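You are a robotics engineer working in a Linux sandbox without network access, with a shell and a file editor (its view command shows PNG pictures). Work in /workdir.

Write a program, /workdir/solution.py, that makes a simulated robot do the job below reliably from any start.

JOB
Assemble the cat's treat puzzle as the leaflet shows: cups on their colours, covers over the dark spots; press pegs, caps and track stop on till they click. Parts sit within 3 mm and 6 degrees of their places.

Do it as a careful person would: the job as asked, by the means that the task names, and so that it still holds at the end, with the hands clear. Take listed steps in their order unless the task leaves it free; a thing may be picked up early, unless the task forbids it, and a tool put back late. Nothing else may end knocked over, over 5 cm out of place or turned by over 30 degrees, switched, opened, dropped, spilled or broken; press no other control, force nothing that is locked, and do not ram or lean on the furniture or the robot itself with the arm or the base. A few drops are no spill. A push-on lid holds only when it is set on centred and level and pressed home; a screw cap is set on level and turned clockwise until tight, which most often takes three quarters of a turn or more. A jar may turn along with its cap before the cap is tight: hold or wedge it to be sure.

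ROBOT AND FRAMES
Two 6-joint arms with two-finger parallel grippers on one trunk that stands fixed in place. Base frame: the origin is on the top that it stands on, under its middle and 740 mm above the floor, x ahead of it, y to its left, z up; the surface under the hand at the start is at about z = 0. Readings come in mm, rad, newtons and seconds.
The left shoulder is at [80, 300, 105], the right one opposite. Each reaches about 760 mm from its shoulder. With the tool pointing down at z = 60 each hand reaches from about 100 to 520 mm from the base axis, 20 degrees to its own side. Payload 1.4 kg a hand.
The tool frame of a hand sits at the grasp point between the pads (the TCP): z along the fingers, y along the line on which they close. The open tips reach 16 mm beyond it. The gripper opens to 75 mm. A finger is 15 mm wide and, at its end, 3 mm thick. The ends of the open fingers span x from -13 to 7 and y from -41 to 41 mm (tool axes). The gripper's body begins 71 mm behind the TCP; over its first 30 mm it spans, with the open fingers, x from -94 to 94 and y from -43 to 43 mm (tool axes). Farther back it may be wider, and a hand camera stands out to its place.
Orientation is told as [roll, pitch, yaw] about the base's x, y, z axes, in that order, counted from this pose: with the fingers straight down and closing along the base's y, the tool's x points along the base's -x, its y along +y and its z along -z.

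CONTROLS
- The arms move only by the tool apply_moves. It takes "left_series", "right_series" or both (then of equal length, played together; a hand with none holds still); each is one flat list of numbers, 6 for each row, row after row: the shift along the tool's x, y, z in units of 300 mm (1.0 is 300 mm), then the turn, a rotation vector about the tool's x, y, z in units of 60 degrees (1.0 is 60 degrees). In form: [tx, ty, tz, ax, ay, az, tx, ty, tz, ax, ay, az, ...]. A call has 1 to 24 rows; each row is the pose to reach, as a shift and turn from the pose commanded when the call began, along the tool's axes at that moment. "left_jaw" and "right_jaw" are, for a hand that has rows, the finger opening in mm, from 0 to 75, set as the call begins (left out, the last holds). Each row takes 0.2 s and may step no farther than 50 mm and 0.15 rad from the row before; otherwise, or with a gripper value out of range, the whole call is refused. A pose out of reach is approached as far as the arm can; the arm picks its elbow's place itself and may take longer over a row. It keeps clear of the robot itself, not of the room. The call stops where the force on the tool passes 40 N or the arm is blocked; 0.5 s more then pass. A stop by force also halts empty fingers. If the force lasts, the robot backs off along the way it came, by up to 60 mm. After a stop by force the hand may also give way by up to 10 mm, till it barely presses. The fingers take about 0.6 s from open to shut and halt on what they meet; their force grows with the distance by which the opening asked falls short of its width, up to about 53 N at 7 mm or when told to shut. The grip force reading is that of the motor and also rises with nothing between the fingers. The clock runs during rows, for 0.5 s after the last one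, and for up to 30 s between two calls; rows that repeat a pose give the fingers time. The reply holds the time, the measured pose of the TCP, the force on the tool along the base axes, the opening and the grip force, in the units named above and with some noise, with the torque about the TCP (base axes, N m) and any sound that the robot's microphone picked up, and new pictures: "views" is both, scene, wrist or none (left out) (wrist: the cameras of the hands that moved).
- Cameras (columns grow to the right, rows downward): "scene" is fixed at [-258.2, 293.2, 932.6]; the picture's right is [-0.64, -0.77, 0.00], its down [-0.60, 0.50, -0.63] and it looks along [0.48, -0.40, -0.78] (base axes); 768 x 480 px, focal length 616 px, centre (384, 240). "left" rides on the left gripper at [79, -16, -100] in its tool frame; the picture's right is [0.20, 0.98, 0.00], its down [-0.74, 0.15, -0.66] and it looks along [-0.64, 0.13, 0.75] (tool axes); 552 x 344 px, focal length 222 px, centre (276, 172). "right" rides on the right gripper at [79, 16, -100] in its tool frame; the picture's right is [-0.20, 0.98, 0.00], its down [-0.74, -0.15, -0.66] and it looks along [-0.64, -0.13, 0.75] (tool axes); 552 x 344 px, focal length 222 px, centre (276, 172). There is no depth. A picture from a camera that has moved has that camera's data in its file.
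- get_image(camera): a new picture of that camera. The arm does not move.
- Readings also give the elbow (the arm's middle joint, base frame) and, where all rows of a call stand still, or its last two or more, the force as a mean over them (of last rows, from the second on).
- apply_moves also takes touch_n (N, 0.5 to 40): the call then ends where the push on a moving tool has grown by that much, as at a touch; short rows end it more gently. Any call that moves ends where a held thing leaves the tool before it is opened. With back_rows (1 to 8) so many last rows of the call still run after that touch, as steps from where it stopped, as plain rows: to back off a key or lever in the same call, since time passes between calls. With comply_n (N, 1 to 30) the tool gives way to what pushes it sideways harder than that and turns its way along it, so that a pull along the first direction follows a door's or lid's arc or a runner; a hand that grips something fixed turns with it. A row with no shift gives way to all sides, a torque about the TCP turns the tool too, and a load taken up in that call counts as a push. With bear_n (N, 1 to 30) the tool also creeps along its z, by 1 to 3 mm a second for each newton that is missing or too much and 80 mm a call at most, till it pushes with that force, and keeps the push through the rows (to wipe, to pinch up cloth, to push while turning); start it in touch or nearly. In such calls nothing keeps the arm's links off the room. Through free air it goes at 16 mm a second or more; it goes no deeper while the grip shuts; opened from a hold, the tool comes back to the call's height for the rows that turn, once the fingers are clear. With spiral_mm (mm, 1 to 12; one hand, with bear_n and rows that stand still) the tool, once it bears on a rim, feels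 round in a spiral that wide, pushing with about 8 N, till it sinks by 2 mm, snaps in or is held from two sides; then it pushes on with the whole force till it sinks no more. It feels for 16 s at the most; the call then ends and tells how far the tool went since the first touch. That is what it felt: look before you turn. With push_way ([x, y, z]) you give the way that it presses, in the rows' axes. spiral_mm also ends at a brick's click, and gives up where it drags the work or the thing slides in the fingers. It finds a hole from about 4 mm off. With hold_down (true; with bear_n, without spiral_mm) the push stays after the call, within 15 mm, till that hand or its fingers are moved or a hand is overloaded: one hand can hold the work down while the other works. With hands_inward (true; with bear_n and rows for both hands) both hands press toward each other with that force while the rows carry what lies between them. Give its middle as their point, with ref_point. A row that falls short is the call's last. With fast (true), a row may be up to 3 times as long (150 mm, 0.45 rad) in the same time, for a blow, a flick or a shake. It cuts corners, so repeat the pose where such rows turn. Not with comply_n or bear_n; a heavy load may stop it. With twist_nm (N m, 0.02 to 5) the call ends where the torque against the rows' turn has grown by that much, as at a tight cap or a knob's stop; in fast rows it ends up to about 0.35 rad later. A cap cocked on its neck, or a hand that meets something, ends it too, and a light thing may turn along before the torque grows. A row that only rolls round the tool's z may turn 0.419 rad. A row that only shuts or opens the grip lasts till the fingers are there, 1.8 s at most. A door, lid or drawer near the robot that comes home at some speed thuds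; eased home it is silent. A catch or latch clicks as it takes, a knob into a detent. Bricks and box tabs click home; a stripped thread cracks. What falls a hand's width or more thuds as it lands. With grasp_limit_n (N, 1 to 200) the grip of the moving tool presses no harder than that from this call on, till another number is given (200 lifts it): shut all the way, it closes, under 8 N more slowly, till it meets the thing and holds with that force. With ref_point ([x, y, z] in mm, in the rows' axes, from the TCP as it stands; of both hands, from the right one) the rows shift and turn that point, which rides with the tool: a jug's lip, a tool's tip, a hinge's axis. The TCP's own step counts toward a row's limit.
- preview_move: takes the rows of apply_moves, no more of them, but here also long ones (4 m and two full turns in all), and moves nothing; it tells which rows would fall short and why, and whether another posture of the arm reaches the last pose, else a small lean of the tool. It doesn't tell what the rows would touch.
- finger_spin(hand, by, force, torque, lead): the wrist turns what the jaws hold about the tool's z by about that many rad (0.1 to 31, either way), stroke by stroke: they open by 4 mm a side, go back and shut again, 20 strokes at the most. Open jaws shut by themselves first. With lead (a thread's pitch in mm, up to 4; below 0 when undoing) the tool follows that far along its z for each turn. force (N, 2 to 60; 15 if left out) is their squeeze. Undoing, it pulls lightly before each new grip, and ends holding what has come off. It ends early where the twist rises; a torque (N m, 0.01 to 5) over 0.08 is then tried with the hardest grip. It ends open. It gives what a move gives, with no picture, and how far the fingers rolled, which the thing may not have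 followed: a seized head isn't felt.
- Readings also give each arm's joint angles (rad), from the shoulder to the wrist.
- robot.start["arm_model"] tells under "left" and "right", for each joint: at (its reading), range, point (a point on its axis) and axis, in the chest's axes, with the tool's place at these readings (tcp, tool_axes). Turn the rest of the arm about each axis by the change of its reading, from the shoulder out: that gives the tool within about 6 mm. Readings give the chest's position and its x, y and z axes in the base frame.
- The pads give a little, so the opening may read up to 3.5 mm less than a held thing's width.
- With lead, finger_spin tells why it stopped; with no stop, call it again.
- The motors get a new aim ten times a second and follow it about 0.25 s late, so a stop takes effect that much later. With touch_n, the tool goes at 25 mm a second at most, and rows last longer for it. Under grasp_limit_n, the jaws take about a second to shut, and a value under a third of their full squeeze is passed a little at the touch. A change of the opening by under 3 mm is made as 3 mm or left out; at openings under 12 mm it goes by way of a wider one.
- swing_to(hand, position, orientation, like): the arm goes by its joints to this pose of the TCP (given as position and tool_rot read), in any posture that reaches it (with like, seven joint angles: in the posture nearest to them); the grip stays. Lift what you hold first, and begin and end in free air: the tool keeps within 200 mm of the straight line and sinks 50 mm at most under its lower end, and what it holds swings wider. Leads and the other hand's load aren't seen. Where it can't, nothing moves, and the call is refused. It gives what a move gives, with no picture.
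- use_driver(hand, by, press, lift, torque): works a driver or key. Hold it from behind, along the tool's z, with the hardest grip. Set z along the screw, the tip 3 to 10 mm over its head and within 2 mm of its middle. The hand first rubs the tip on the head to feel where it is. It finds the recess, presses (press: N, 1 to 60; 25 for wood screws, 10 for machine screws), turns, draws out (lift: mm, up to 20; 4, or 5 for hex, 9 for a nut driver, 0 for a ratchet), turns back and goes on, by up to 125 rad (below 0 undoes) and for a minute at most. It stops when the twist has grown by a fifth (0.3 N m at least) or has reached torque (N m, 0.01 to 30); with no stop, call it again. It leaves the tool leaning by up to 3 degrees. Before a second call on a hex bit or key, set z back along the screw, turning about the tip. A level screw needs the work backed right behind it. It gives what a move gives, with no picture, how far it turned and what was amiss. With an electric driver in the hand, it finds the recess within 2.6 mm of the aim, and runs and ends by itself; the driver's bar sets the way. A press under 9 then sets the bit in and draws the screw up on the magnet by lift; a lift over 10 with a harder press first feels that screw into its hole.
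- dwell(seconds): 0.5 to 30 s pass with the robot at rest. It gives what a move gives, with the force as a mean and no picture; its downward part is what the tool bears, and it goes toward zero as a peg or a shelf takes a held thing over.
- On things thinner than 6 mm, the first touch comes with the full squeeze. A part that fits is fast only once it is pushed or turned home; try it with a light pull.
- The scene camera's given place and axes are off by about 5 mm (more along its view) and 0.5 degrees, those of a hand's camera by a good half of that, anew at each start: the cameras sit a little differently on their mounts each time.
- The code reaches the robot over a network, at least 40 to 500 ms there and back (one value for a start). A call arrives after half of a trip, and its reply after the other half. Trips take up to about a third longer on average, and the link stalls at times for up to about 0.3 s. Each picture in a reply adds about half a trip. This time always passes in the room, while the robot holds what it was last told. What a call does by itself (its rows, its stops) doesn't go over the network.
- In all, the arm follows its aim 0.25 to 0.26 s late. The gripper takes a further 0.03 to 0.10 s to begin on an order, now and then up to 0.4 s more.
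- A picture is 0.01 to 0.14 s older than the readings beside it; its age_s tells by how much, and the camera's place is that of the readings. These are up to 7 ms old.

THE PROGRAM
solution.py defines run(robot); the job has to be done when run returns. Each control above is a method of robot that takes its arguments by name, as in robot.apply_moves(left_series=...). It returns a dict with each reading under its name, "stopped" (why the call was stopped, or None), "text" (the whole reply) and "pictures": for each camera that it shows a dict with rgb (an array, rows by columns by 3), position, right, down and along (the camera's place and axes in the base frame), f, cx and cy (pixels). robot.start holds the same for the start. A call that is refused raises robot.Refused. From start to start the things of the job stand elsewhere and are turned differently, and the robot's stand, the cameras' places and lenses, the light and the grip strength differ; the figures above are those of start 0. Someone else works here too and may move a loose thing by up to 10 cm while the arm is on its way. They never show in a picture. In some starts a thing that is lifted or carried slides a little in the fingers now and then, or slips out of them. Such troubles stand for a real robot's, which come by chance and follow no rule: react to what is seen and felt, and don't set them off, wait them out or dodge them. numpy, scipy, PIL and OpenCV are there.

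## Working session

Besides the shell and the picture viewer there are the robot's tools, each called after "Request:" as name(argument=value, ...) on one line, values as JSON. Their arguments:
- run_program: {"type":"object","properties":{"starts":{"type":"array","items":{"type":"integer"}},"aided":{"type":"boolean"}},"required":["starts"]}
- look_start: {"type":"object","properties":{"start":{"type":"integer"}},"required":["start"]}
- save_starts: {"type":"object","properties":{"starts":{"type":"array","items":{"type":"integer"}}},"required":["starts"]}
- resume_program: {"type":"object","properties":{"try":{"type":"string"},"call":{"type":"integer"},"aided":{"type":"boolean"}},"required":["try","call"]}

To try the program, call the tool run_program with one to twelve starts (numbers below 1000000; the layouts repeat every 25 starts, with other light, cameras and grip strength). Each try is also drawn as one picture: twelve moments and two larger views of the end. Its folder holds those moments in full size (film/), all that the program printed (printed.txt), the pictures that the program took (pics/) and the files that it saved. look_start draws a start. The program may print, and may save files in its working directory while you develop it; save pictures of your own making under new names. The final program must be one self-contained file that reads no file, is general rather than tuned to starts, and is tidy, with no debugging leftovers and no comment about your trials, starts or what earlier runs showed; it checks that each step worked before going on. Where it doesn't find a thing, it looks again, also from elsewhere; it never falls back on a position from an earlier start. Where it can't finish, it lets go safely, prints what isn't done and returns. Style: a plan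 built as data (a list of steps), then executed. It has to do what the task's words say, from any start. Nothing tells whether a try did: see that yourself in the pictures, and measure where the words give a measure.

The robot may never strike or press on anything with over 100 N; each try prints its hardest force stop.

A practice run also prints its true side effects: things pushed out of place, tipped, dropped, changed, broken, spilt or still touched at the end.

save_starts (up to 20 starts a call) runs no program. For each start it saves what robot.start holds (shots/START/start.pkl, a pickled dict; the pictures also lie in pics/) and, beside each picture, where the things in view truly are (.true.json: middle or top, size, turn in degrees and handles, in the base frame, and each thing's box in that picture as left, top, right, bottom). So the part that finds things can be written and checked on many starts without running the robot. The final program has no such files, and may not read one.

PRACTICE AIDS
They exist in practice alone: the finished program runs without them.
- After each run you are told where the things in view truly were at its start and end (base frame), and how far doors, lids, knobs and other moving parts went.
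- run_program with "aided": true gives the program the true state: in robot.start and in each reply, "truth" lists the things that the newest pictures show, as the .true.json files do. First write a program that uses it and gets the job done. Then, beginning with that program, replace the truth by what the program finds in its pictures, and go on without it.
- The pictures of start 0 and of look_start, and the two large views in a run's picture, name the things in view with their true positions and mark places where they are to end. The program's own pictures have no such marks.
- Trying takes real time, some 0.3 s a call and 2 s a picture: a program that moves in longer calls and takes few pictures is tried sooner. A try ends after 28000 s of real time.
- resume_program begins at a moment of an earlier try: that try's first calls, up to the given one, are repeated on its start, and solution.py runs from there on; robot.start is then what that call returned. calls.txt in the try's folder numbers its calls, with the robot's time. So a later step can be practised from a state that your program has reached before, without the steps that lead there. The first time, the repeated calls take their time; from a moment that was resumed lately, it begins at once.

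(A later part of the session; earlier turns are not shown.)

View /workdir/tmp/c0.png

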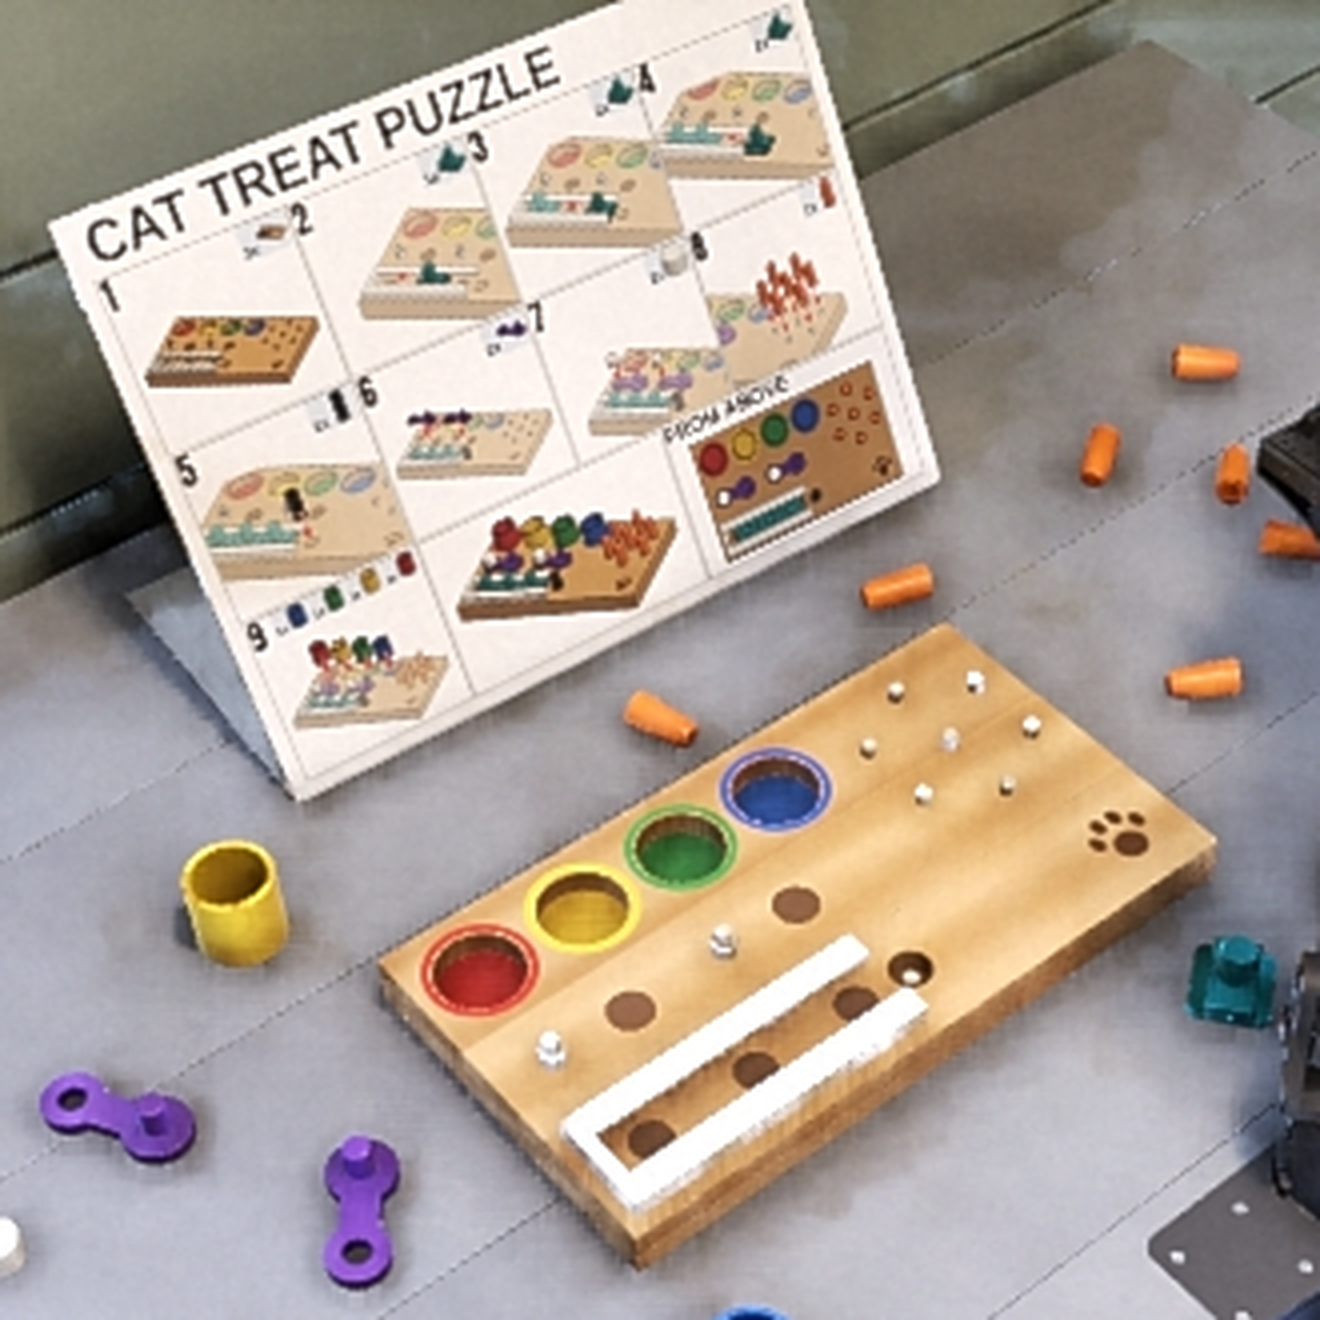

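View /workdir/tmp/m0.png

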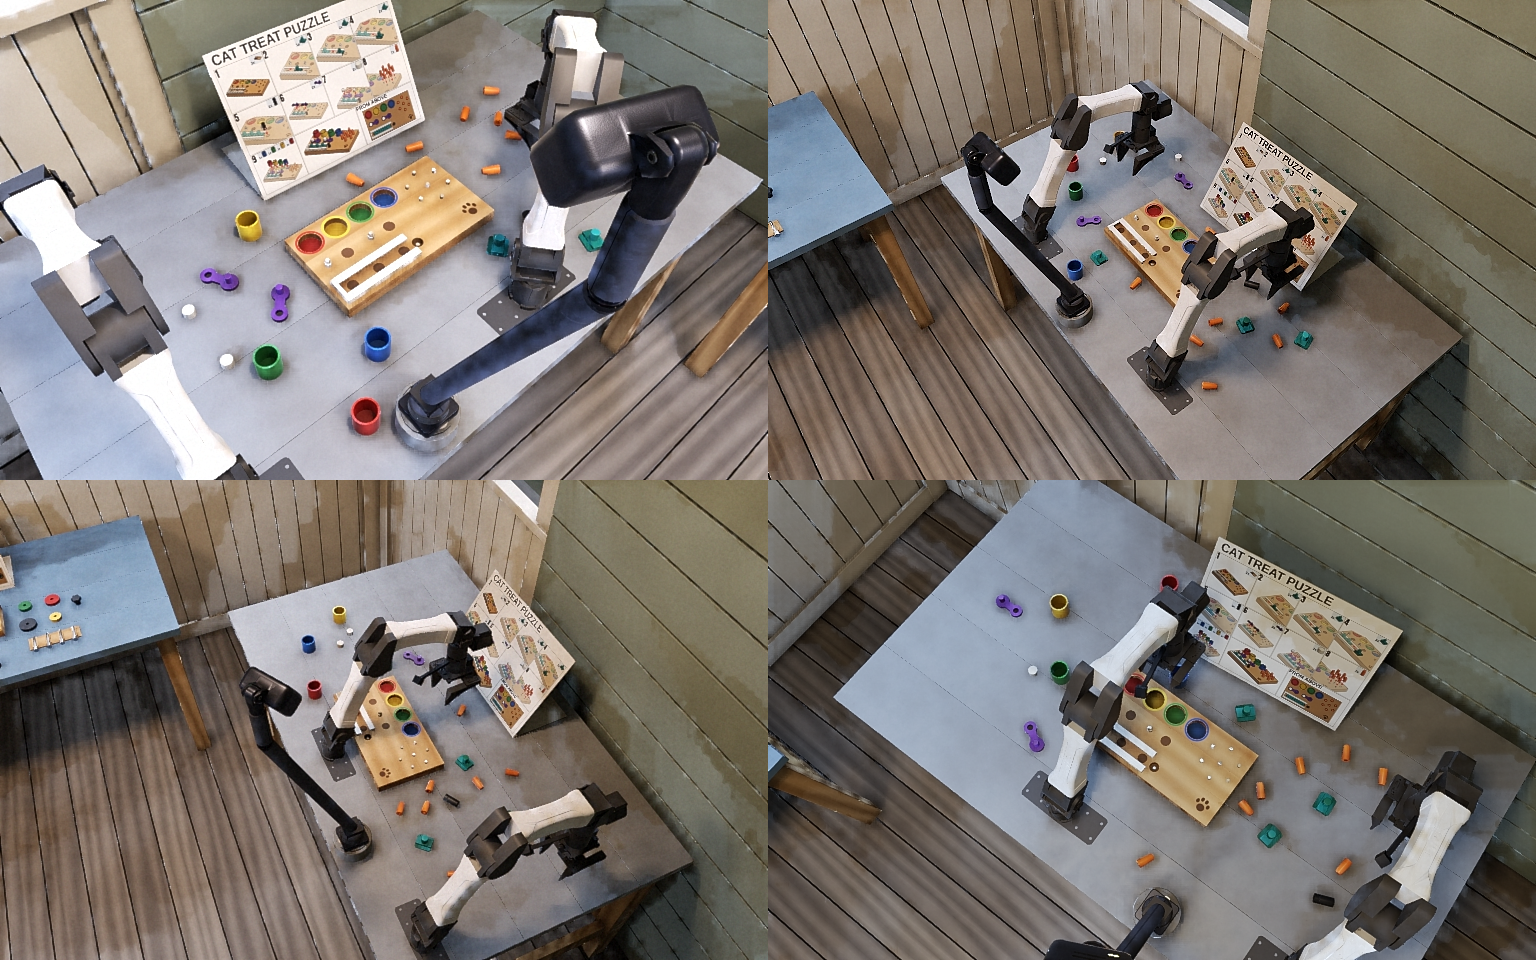

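View /workdir/tmp/m4.png

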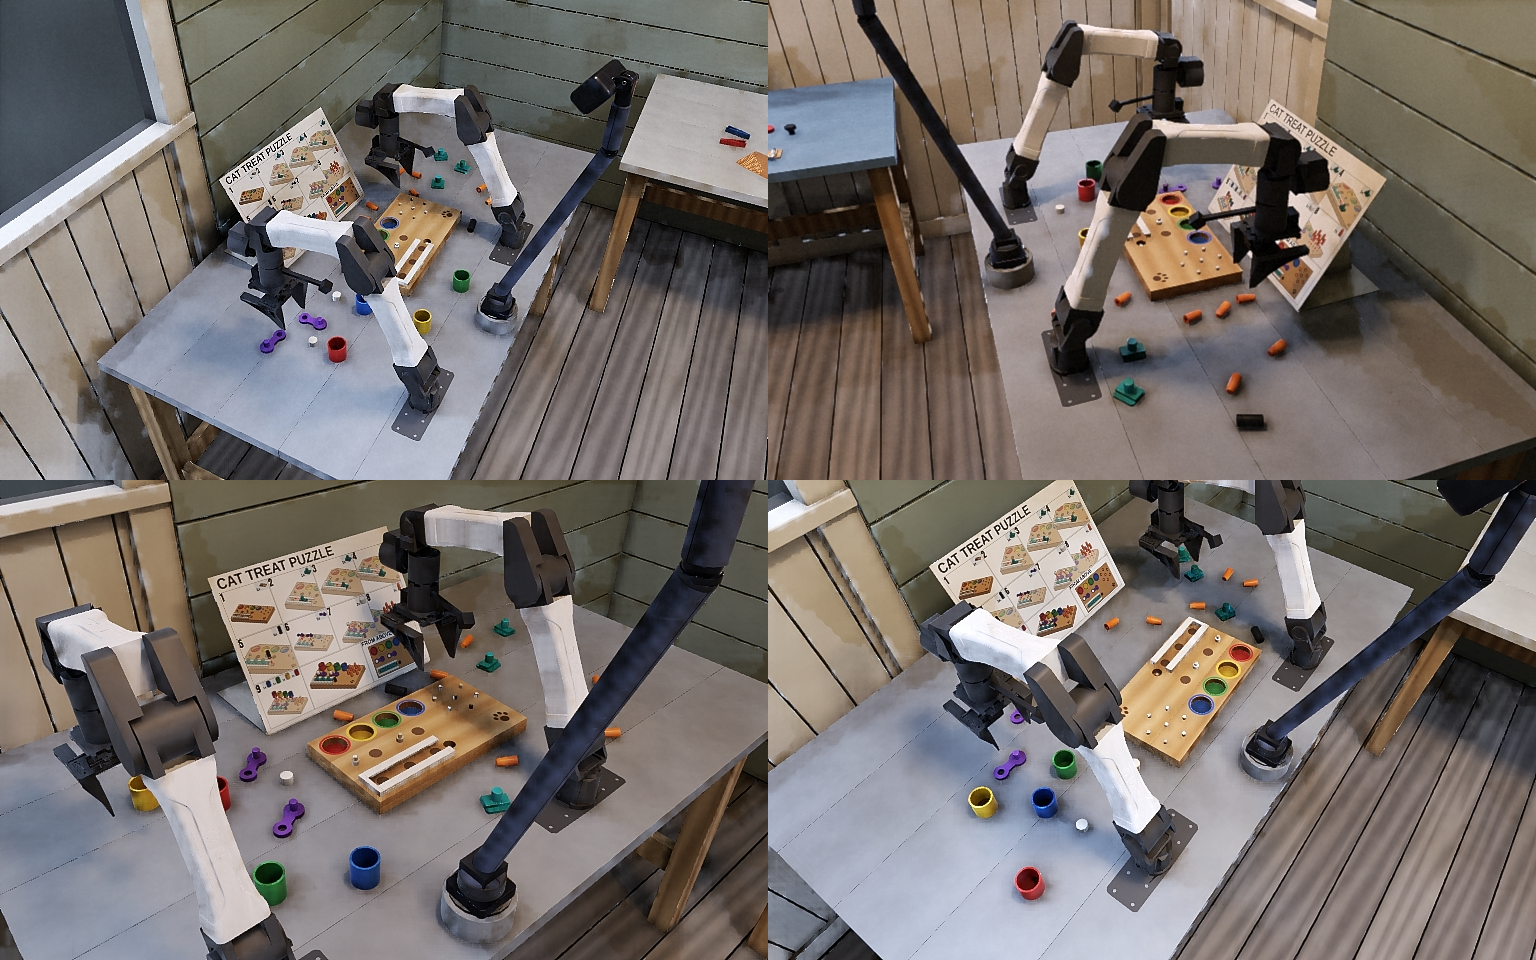

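View /workdir/tmp/m8.png

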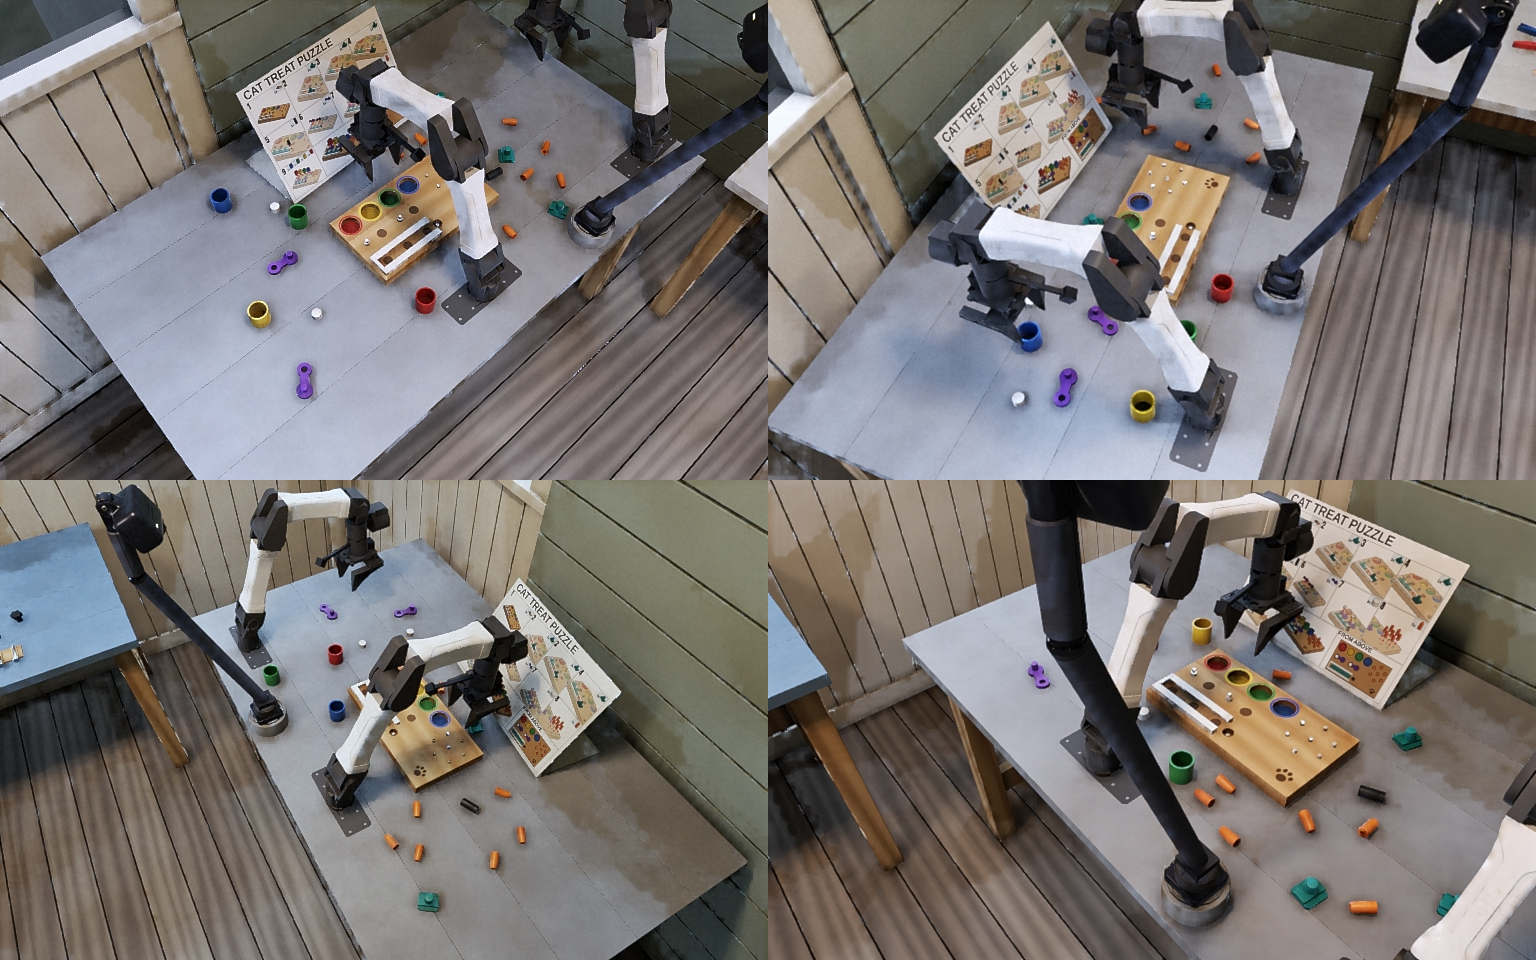

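View /workdir/tmp/m12.png

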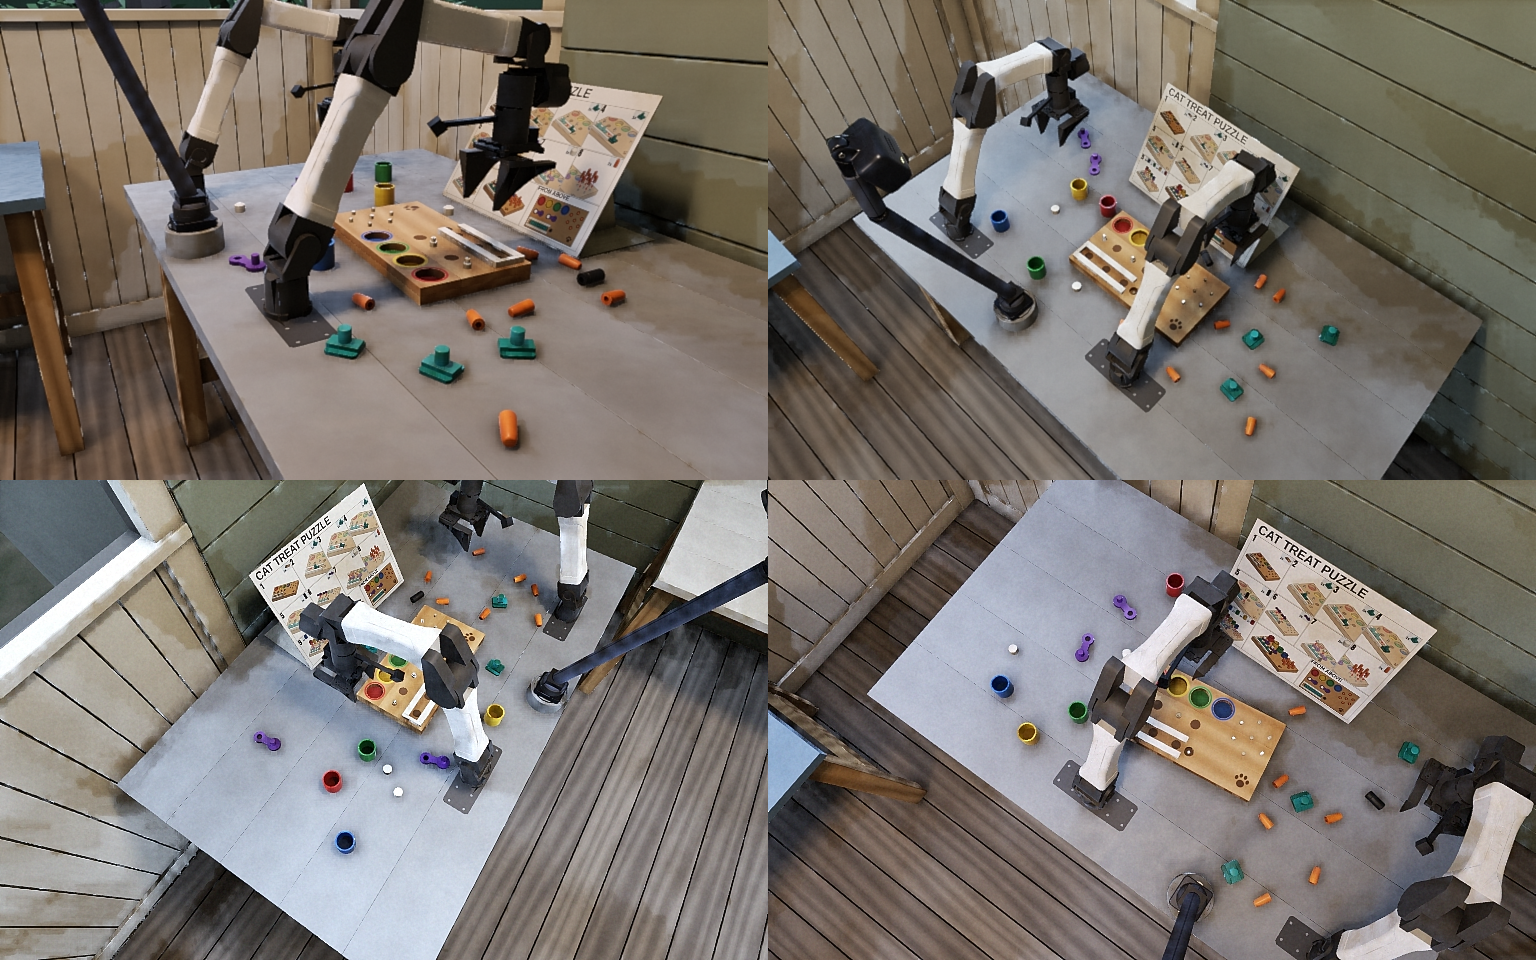

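View /workdir/tmp/m16.png

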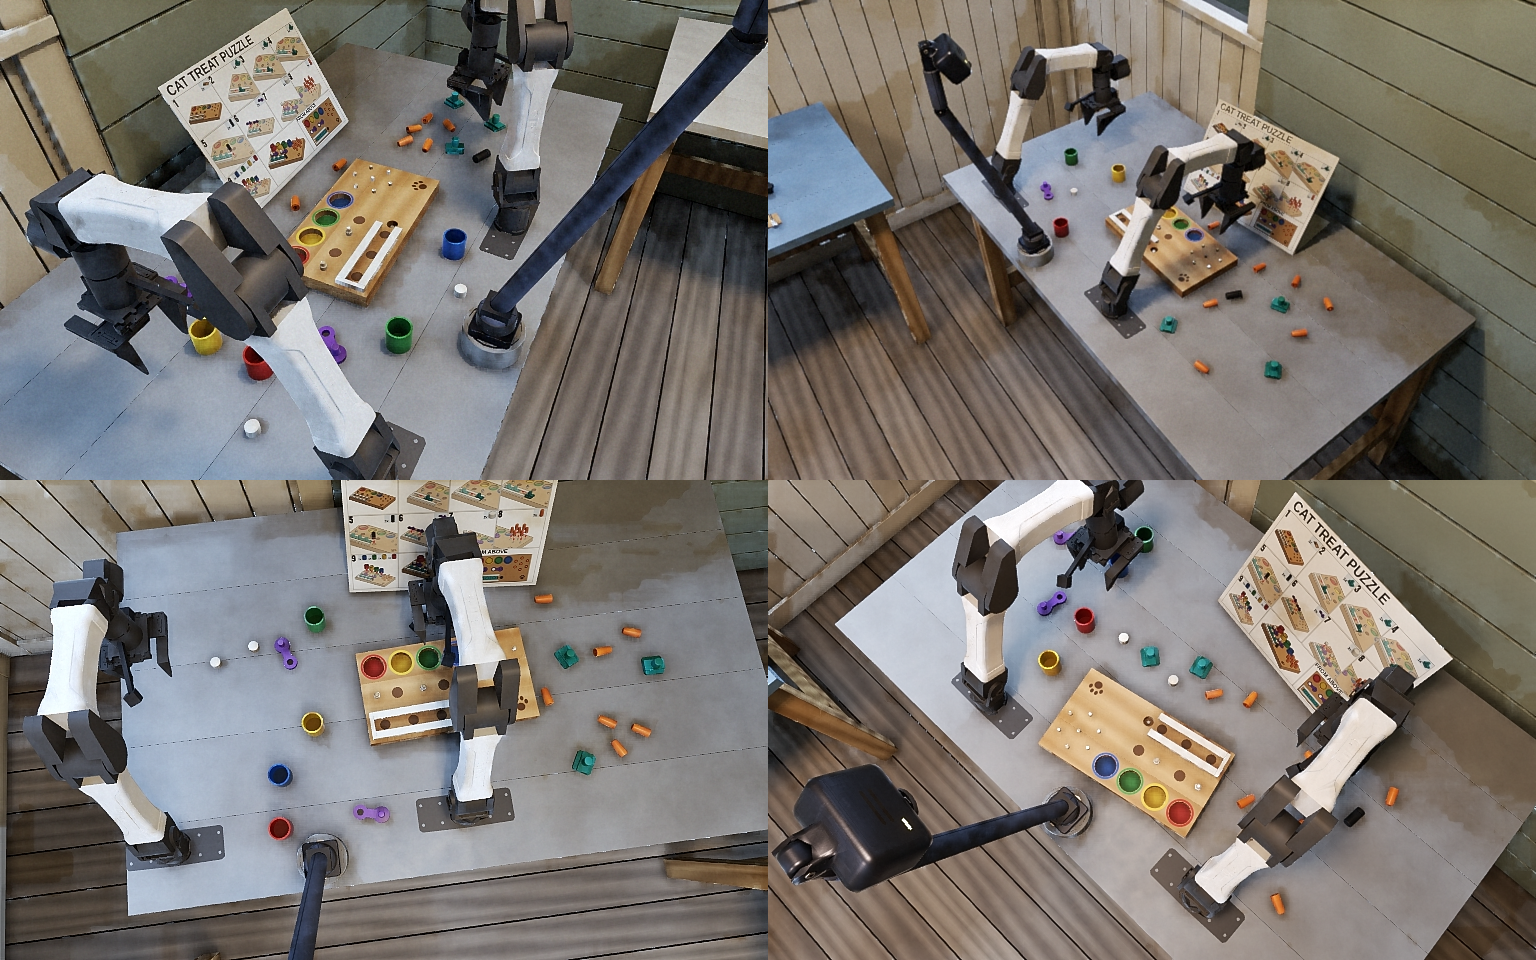

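View /workdir/tmp/m20.png

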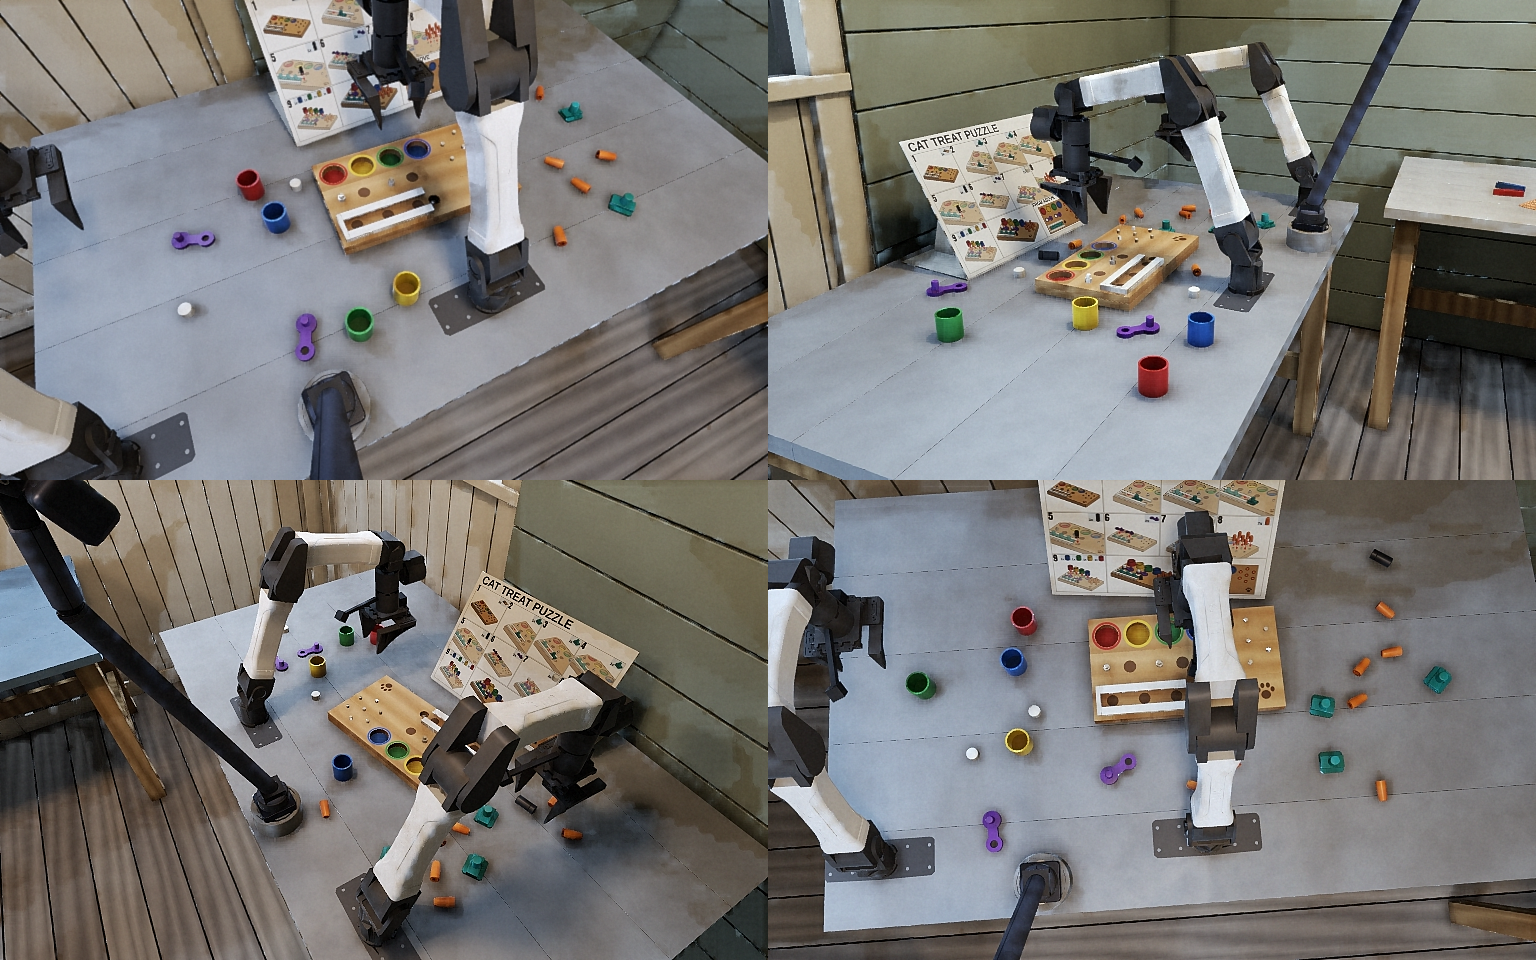

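```bash
cd /workdir
cat > solution.py <<'EOF'
import numpy as np, pickle, os, time
from scipy.spatial.transform import Rotation as Rot
R0=np.diag([-1.,1,-1])
def rpy2R(r): return Rot.from_euler('xyz',r).as_matrix()@R0
def R2rpy(R): return Rot.from_matrix(R@R0).as_euler('xyz')
LOG=[]
def run(robot):
    print(os.getcwd(), os.listdir('.'))
    print([a for a in dir(robot) if not a.startswith('_')])
    st=robot.start
    print(st.get('truth'))
    def rec(tag,r,**k):
        LOG.append((tag,r,k)); return r
    rec('start',st)
    def swing(h,p,r):
        t=time.time()
        try:
            o=rec('swing',robot.swing_to(hand=h,position=list(p),orientation=list(r)),h=h,p=p,r=r)
            print('swing',h,p,r,'->',o[h+'_position'],o[h+'_tool_rot'],o[h+'_ft_force'],o['clock'],o['stopped'],round(time.time()-t,2))
            return o
        except robot.Refused as e:
            print('refused',p,r,e)
    def pic(c):
        t=time.time()
        o=rec('pic',robot.get_image(camera=c),c=c)
        print('pic',c,round(time.time()-t,2),list(o.keys()))
        return o
    o=swing('left',[350,295,160],[0,0,0]); print(o['text'])
    swing('right',[300,-400,160],[0,0,0])
    swing('left',[330,150,140],[0,0,0]); print(pic('left')['text'])
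    swing('left',[330,60,110],[0,0,0]); pic('left')
    swing('left',[330,-20,110],[0,0,0]); pic('left')
    swing('left',[330,-80,110],[0,0,0]); pic('left')
    swing('left',[260,60,90],[0,0,-1.2]); pic('left')
    swing('left',[420,0,200],[0,-0.6,0]); pic('left')
    swing('left',[330,200,160],[0,0,0]); pic('left')
    o=rec('mv',robot.apply_moves(left_series=[0,0,0.1,0,0,0],left_jaw=0,views='wrist')); print(o['text'])
    o=robot.preview_move(left_series=[-1.5,0,0.1,0,0,0]); print(o)
    pic('scene')
    pickle.dump(LOG,open('log.pkl','wb'))
EOF
```

```text
(no output)
```

Request:
run_program(starts=[1], aided=true)

```text
start 1: the program crashed; ended at 1 s after 1 calls; force stops 0; side effects: none; picture: runs/004_start1/film.png
truly, at the start (base frame, mm): puzzle board middle [325.0, 0.0, 23.0], turned -90.0 degrees; red treat cup middle [306.0, 478.0, 22.0], turned -130.0 degrees; yellow treat cup middle [496.0, 470.0, 22.0], turned -162.0 degrees; green treat cup middle [246.0, 364.0, 22.0], turned 15.0 degrees; blue treat cup middle [74.0, 108.0, 22.0], turned 90.0 degrees; teal slider middle [160.0, 114.0, 16.0], turned 89.0 degrees; teal slider middle [344.0, -317.0, 16.0], turned -108.0 degrees; teal slider middle [437.0, -446.0, 16.0], turned 18.0 degrees; swivel cover middle [557.0, 205.0, 13.0], turned 88.0 degrees; swivel cover middle [217.0, 251.0, 13.0], turned 151.0 degrees; track stop middle [447.0, -231.0, 10.0], turned -58.0 degrees; pivot cap middle [399.0, 435.0, 9.0], turned -130.0 degrees; pivot cap middle [609.0, 297.0, 9.0], turned 67.0 degrees; orange peg middle [188.0, -27.0, 8.0], turned -168.0 degrees; orange peg middle [206.0, -276.0, 8.0], turned -75.0 degrees; orange peg middle [466.0, -343.0, 8.0], turned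 9.0 degrees
truly, at the end (base frame, mm): puzzle board middle [325.0, 0.0, 23.0], turned -90.0 degrees; red treat cup middle [306.0, 478.0, 22.0], turned -130.0 degrees; yellow treat cup middle [496.0, 470.0, 22.0], turned -162.0 degrees; green treat cup middle [246.0, 364.0, 22.0], turned 15.0 degrees; blue treat cup middle [74.0, 108.0, 22.0], turned 90.0 degrees; teal slider middle [160.0, 114.0, 16.0], turned 89.0 degrees; teal slider middle [344.0, -317.0, 16.0], turned -108.0 degrees; teal slider middle [437.0, -446.0, 16.0], turned 18.0 degrees; swivel cover middle [557.0, 205.0, 13.0], turned 88.0 degrees; swivel cover middle [217.0, 251.0, 13.0], turned 151.0 degrees; track stop middle [447.0, -231.0, 10.0], turned -58.0 degrees; pivot cap middle [399.0, 435.0, 9.0], turned -130.0 degrees; pivot cap middle [609.0, 297.0, 9.0], turned 67.0 degrees; orange peg middle [188.0, -27.0, 8.0], turned -168.0 degrees; orange peg middle [206.0, -276.0, 8.0], turned -75.0 degrees; orange peg middle [466.0, -343.0, 8.0], turned 9.0 degrees
oot_top_z': [0.0, 44.0]}, {'name': 'yellow treat cup', 'centre': [496.0, 470.0, 22.0], 'size': [44.0, 44.0, 44.0], 'yaw': -162.0, 'tilt': 0, 'foot_top_z': [0.0, 44.0]}, {'name': 'green treat cup', 'centre': [246.0, 364.0, 22.0], 'size': [44.0, 44.0, 44.0], 'yaw': 15.0, 'tilt': 0, 'foot_top_z': [0.0, 44.0]}, {'name': 'blue treat cup', 'centre': [74.0, 108.0, 22.0], 'size': [44.0, 44.0, 44.0], 'yaw': 90.0, 'tilt': 0, 'foot_top_z': [0.0, 44.0]}, {'name': 'teal slider', 'centre': [160.0, 114.0, 16.0], 'size': [44.0, 40.0, 32.0], 'yaw': 89.0, 'tilt': 0, 'foot_top_z': [0.0, 32.0]}, {'name': 'teal slider', 'centre': [344.0, -317.0, 16.0], 'size': [44.0, 40.0, 32.0], 'yaw': -108.0, 'tilt': 0, 'foot_top_z': [0.0, 32.0]}, {'name': 'teal slider',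 'centre': [437.0, -446.0, 16.0], 'size': [44.0, 40.0, 32.0], 'yaw': 18.0, 'tilt': 0, 'foot_top_z': [0.0, 32.0]}, {'name': 'swivel cover', 'centre': [557.0, 205.0, 13.0], 'size': [76.0, 34.0, 26.0], 'yaw': 88.0, 'tilt': 0, 'foot_top_z': [0.0, 26.0]}, {'name': 'swivel cover', 'centre': [217.0, 251.0, 13.0], 'size': [76.0, 34.0, 26.0], 'yaw': 151.0, 'tilt': 0, 'foot_top_z': [0.0, 26.0]}, {'name': 'track stop', 'centre': [447.0, -231.0, 10.0], 'size': [20.0, 20.0, 42.0], 'yaw': -58.0, 'tilt': 90, 'foot_top_z': [0.0, 20.0]}, {'name': 'pivot cap', 'centre': [399.0, 435.0, 9.0], 'size': [22.0, 22.0, 18.0], 'yaw': -130.0, 'tilt': 0, 'foot_top_z': [0.0, 18.0]}, {'name': 'pivot cap', 'centre': [609.0, 297.0, 9.0], 'size': [22.0, 22.0, 18.0], 'yaw': 67.0, 'tilt': 0, 'foot_top_z': [0.0, 18.0]}, {'name': 'orange peg', 'centre': [188.0, -27.0, 8.0], 'size': [18.0, 18.0, 37.0], 'yaw': -168.0, 'tilt': 94, 'foot_top_z': [-2.0, 19.0]}, {'name': 'orange peg', 'centre': [206.0, -276.0, 8.0], 'size': [18.0, 18.0, 37.0], 'yaw': -75.0, 'tilt': 94, 'foot_top_z': [-2.0, 19.0]}, {'name': 'orange peg', 'centre': [466.0, -343.0, 8.0], 'size': [18.0, 18.0, 37.0], 'yaw': 9.0, 'tilt': 94, 'foot_top_z': [-2.0, 19.0]}]
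Traceback (most recent call last):
  File "solution.py", line 28, in run
    o=swing('left',[350,295,160],[0,0,0]); print(o['text'])
  File "solution.py", line 18, in swing
    o=rec('swing',robot.swing_to(hand=h,position=list(p),orientation=list(r)),h=h,p=p,r=r)
TypeError: run.<locals>.rec() got multiple values for argument 'r'
```

```bash
cd /workdir && sed -i 's/def rec(tag,r,\*\*k):/def rec(tag,o,**k):/; s/LOG.append((tag,r,k)); return r/LOG.append((tag,o,k)); return o/; /print(st.get(.truth.))/d' solution.py && ls -R runs/004_start1 | head -30; head -c 600 runs/004_start1/printed.txt
```

```text
runs/004_start1:
calls.txt
film
film.png
pics
printed.txt
solution.py

runs/004_start1/film:
00_0s.png
01_0s.png
02_0s.png
03_0s.png
04_0s.png
05_0s.png
06_1s.png
07_1s.png
08_1s.png
09_1s.png
10_1s.png
11_1s.png

runs/004_start1/pics:
000_left.json
000_left.png
000_right.json
000_right.png
000_scene.json
000_scene.png
/workdir/runs/004_start1 ['.link', 'solution.py', 'printed.txt', 'pics']
['Refused', 'start']
[{'name': 'puzzle board', 'centre': [325.0, 0.0, 23.0], 'size': [360.0, 200.0, 47.0], 'yaw': -90.0, 'tilt': 0, 'foot_top_z': [0.0, 47.0]}, {'name': 'red treat cup', 'centre': [306.0, 478.0, 22.0], 'size': [44.0, 44.0, 44.0], 'yaw': -130.0, 'tilt': 0, 'foot_top_z': [0.0, 44.0]}, {'name': 'yellow treat cup', 'centre': [496.0, 470.0, 22.0], 'size': [44.0, 44.0, 44.0], 'yaw': -162.0, 'tilt': 0, 'foot_top_z': [0.0, 44.0]}, {'name': 'green treat cup', 'centre': [246.0, 364.0, 22.0], 'size': [44.0, 44.0, 44.
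```

Request:
run_program(starts=[1], aided=true)

```text
start 1: the program ran to its end; ended at 12 s after 19 calls; force stops 0; side effects: none; picture: runs/005_start1/film.png
truly, at the start (base frame, mm): puzzle board middle [325.0, 0.0, 23.0], turned -90.0 degrees; red treat cup middle [306.0, 478.0, 22.0], turned -130.0 degrees; yellow treat cup middle [496.0, 470.0, 22.0], turned -162.0 degrees; green treat cup middle [246.0, 364.0, 22.0], turned 15.0 degrees; blue treat cup middle [74.0, 108.0, 22.0], turned 90.0 degrees; teal slider middle [160.0, 114.0, 16.0], turned 89.0 degrees; teal slider middle [344.0, -317.0, 16.0], turned -108.0 degrees; teal slider middle [437.0, -446.0, 16.0], turned 18.0 degrees; swivel cover middle [557.0, 205.0, 13.0], turned 88.0 degrees; swivel cover middle [217.0, 251.0, 13.0], turned 151.0 degrees; track stop middle [447.0, -231.0, 10.0], turned -58.0 degrees; pivot cap middle [399.0, 435.0, 9.0], turned -130.0 degrees; pivot cap middle [609.0, 297.0, 9.0], turned 67.0 degrees; orange peg middle [188.0, -27.0, 8.0], turned -168.0 degrees; orange peg middle [206.0, -276.0, 8.0], turned -75.0 degrees; orange peg middle [466.0, -343.0, 8.0], turned 9.0 degrees
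truly, at the end (base frame, mm): puzzle board middle [325.0, 0.0, 23.0], turned -90.0 degrees; red treat cup middle [306.0, 478.0, 22.0], turned -130.0 degrees; yellow treat cup middle [496.0, 470.0, 22.0], turned -162.0 degrees; green treat cup middle [246.0, 364.0, 22.0], turned 15.0 degrees; blue treat cup middle [74.0, 108.0, 22.0], turned 90.0 degrees; teal slider middle [160.0, 114.0, 16.0], turned 89.0 degrees; teal slider middle [344.0, -317.0, 16.0], turned -108.0 degrees; teal slider middle [437.0, -446.0, 16.0], turned 18.0 degrees; swivel cover middle [557.0, 205.0, 13.0], turned 88.0 degrees; swivel cover middle [217.0, 251.0, 13.0], turned 151.0 degrees; track stop middle [447.0, -231.0, 10.0], turned -58.0 degrees; pivot cap middle [399.0, 435.0, 9.0], turned -130.0 degrees; pivot cap middle [609.0, 297.0, 9.0], turned 67.0 degrees; orange peg middle [188.0, -27.0, 8.0], turned -168.0 degrees; orange peg middle [206.0, -276.0, 8.0], turned -75.0 degrees; orange peg middle [466.0, -343.0, 8.0], turned 9.0 degrees
aches the last pose from here)', 'left hand would fall short': 'row 1 (row 1: joint 4 at its end (1 is at the shoulder); short by 346.0 mm and 0.0 rad; no clear posture reaches the last pose from here)', 'truth': [{'name': 'puzzle board', 'centre': [325.0, 0.0, 23.0], 'size': [360.0, 200.0, 47.0], 'yaw': -90.0, 'tilt': 0, 'foot_top_z': [0.0, 47.0]}, {'name': 'red treat cup', 'centre': [306.0, 478.0, 22.0], 'size': [44.0, 44.0, 44.0], 'yaw': -130.0, 'tilt': 0, 'foot_top_z': [0.0, 44.0]}, {'name': 'yellow treat cup', 'centre': [496.0, 470.0, 22.0], 'size': [44.0, 44.0, 44.0], 'yaw': -162.0, 'tilt': 0, 'foot_top_z': [0.0, 44.0]}, {'name': 'green treat cup', 'centre': [246.0, 364.0, 22.0], 'size': [44.0, 44.0, 44.0], 'yaw': 15.0, 'tilt': 0, 'foot_top_z':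 [0.0, 44.0]}, {'name': 'blue treat cup', 'centre': [74.0, 108.0, 22.0], 'size': [44.0, 44.0, 44.0], 'yaw': 90.0, 'tilt': 0, 'foot_top_z': [0.0, 44.0]}, {'name': 'teal slider', 'centre': [160.0, 114.0, 16.0], 'size': [44.0, 40.0, 32.0], 'yaw': 89.0, 'tilt': 0, 'foot_top_z': [0.0, 32.0]}, {'name': 'teal slider', 'centre': [344.0, -317.0, 16.0], 'size': [44.0, 40.0, 32.0], 'yaw': -108.0, 'tilt': 0, 'foot_top_z': [0.0, 32.0]}, {'name': 'teal slider', 'centre': [437.0, -446.0, 16.0], 'size': [44.0, 40.0, 32.0], 'yaw': 18.0, 'tilt': 0, 'foot_top_z': [0.0, 32.0]}, {'name': 'swivel cover', 'centre': [557.0, 205.0, 13.0], 'size': [76.0, 34.0, 26.0], 'yaw': 88.0, 'tilt': 0, 'foot_top_z': [0.0, 26.0]}, {'name': 'swivel cover', 'centre': [217.0, 251.0, 13.0], 'size': [76.0, 34.0, 26.0], 'yaw': 151.0, 'tilt': 0, 'foot_top_z': [0.0, 26.0]}, {'name': 'track stop', 'centre': [447.0, -231.0, 10.0], 'size': [20.0, 20.0, 42.0], 'yaw': -58.0, 'tilt': 90, 'foot_top_z': [0.0, 20.0]}, {'name': 'pivot cap', 'centre': [399.0, 435.0, 9.0], 'size': [22.0, 22.0, 18.0], 'yaw': -130.0, 'tilt': 0, 'foot_top_z': [0.0, 18.0]}, {'name': 'pivot cap', 'centre': [609.0, 297.0, 9.0], 'size': [22.0, 22.0, 18.0], 'yaw': 67.0, 'tilt': 0, 'foot_top_z': [0.0, 18.0]}, {'name': 'orange peg', 'centre': [188.0, -27.0, 8.0], 'size': [18.0, 18.0, 37.0], 'yaw': -168.0, 'tilt': 94, 'foot_top_z': [-2.0, 19.0]}, {'name': 'orange peg', 'centre': [206.0, -276.0, 8.0], 'size': [18.0, 18.0, 37.0], 'yaw': -75.0, 'tilt': 94, 'foot_top_z': [-2.0, 19.0]}, {'name': 'orange peg', 'centre': [466.0, -343.0, 8.0], 'size': [18.0, 18.0, 37.0], 'yaw': 9.0, 'tilt': 94, 'foot_top_z': [-2.0, 19.0]}], 'pictures': {}}
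pic scene 0.57 ['stopped', 'text', 'taken', 'truth', 'pictures']
```

```bash
cd /workdir; cut -c1-260 runs/005_start1/printed.txt | tail -n +3 | grep -v elbow | head -70; ls runs/005_start1/pics; cat runs/005_start1/calls.txt | cut -c1-150 | head -5
```

```text
swing left [350, 295, 160] [0, 0, 0] -> [355.2, 295.1, 159.4] [-0.002, -0.014, 0.0] [3.0, -0.6, 1.3] 0.9 None 0.58
clock: 0.9
left_position: [355.2, 295.1, 159.4]
left_tool_rot: [-0.002, -0.014, 0.0]
left_ft_force: [3.0, -0.6, 1.3]
left_torque: [-0.01, -0.03, -0.03]
left_opening: 75.0
left_grip_force: 0.0
left_joint angles: [0.014, 0.257, 0.0, 1.396, 1.477, 1.569, 0.014]
right_position: [393.9, -295.0, 122.9]
right_tool_rot: [0.007, 0.042, -0.004]
right_ft_force: [0.0, 0.8, -0.1]
right_torque: [0.02, -0.04, -0.02]
right_opening: 75.0
right_grip_force: 0.0
right_joint angles: [0.01, 0.456, 0.0, 1.279, 1.447, 1.564, 0.012]
chest position: [0.1, -0.0, 105.0]
chest axes: [[1.0, 0.0, 0.0], [0.0, 1.0, 0.0], [0.0, 0.0, 1.0]]
swing right [300, -400, 160] [0, 0, 0] -> [306.4, -400.7, 160.7] [-0.007, -0.023, -0.003] [1.5, 0.3, 1.8] 2.0 None 0.62
swing left [330, 150, 140] [0, 0, 0] -> [330.3, 148.6, 144.0] [-0.012, -0.007, -0.004] [-0.1, -0.5, 0.9] 3.1 None 0.63
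pic left 0.58 ['stopped', 'text', 'taken', 'truth', 'pictures']
taken
swing left [330, 60, 110] [0, 0, 0] -> [327.4, 61.8, 111.7] [-0.006, 0.009, -0.002] [-3.4, 3.3, -1.7] 4.2 None 0.59
pic left 0.43 ['stopped', 'text', 'taken', 'truth', 'pictures']
swing left [330, -20, 110] [0, 0, 0] -> [344.0, -34.9, 110.4] [-0.08, -0.065, -0.005] [-4.0, 5.0, -3.2] 5.5 None 0.66
pic left 0.52 ['stopped', 'text', 'taken', 'truth', 'pictures']
refused [330, -80, 110] [0, 0, 0] it found no way there; nothing moved
pic left 0.34 ['stopped', 'text', 'taken', 'truth', 'pictures']
swing left [260, 60, 90] [0, 0, -1.2] -> [261.7, 57.9, 90.7] [-0.005, 0.002, -1.189] [1.5, -0.9, 0.7] 7.2 None 0.83
pic left 0.5 ['stopped', 'text', 'taken', 'truth', 'pictures']
swing left [420, 0, 200] [0, -0.6, 0] -> [418.7, -1.5, 201.7] [-0.007, -0.6, -0.009] [-2.0, 1.9, -2.1] 8.7 None 0.88
pic left 0.55 ['stopped', 'text', 'taken', 'truth', 'pictures']
swing left [330, 200, 160] [0, 0, 0] -> [333.5, 198.7, 159.4] [0.005, -0.007, 0.002] [2.4, -0.9, 1.8] 10.1 None 0.78
pic left 0.45 ['stopped', 'text', 'taken', 'truth', 'pictures']
clock: 11.6
left_position: [330.2, 200.3, 129.2]
left_tool_rot: [0.009, 0.011, 0.002]
left_ft_force: [1.6, -0.5, 0.2]
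left_torque: [-0.01, 0.02, 0.0]
left_opening: 0.0
left_grip_force: 45.2
left_joint angles: [0.311, 0.232, 0.0, 1.552, 1.372, 1.576, 0.312]
right_position: [303.9, -401.2, 160.4]
right_tool_rot: [-0.003, -0.014, -0.004]
right_ft_force: [0.6, 0.4, 0.8]
right_torque: [-0.02, -0.02, -0.04]
right_opening: 75.0
right_grip_force: 0.1
right_joint angles: [-0.339, 0.12, 0.0, 1.555, 1.45, 1.569, -0.335]
left joints allow a turn about the tool's z of: [2.443, -1.745]
chest position: [0.1, -0.0, 105.0]
chest axes: [[1.0, 0.0, 0.0], [0.0, 1.0, 0.0], [0.0, 0.0, 1.0]]
{'stopped': None, 'text': 'left hand would fall short: row 1 (row 1: joint 4 at its end (1 is at the shoulder); short by 346.0 mm and 0.0 rad; no clear posture reaches the last pose from here)', 'left hand would fall short': 'row 1 (row 1: joint 4 at its end (
pic scene 0.57 ['stopped', 'text', 'taken', 'truth', 'pictures']
000_left.json
000_left.png
000_right.json
000_right.png
000_scene.json
000_scene.png
004_left.json
004_left.png
006_left.json
006_left.png
009_left.json
009_left.png
011_left.json
011_left.png
013_left.json
013_left.png
015_left.json
015_left.png
017_left.json
017_left.png
018_left.json
018_left.png
021_scene.json
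021_scene.png
1 0.9 s swing_to
2 2.0 s swing_to
3 3.1 s swing_to
4 3.2 s get_image
5 4.2 s swing_to
```

```bash
cd /workdir && cat > tmp/mont.py <<'EOF'
import sys
from PIL import Image
# usage: mont.py out cols scale files...
out,cols,sc=sys.argv[1],int(sys.argv[2]),float(sys.argv[3])
ims=[Image.open(f).convert('RGB') for f in sys.argv[4:]]
w=int(max(i.width for i in ims)*sc);h=int(max(i.height for i in ims)*sc)
W=Image.new('RGB',(w*cols,h*((len(ims)+cols-1)//cols)))
for k,i in enumerate(ims): W.paste(i.resize((int(i.width*sc),int(i.height*sc)),Image.LANCZOS),((k%cols)*w,(k//cols)*h))
W.save(out)
EOF
cd runs/005_start1/pics; python3 /workdir/tmp/mont.py /workdir/tmp/a.png 2 1.4 006_left.png 009_left.png 013_left.png 015_left.png 017_left.png 018_left.png
```

```text
(no output)
```

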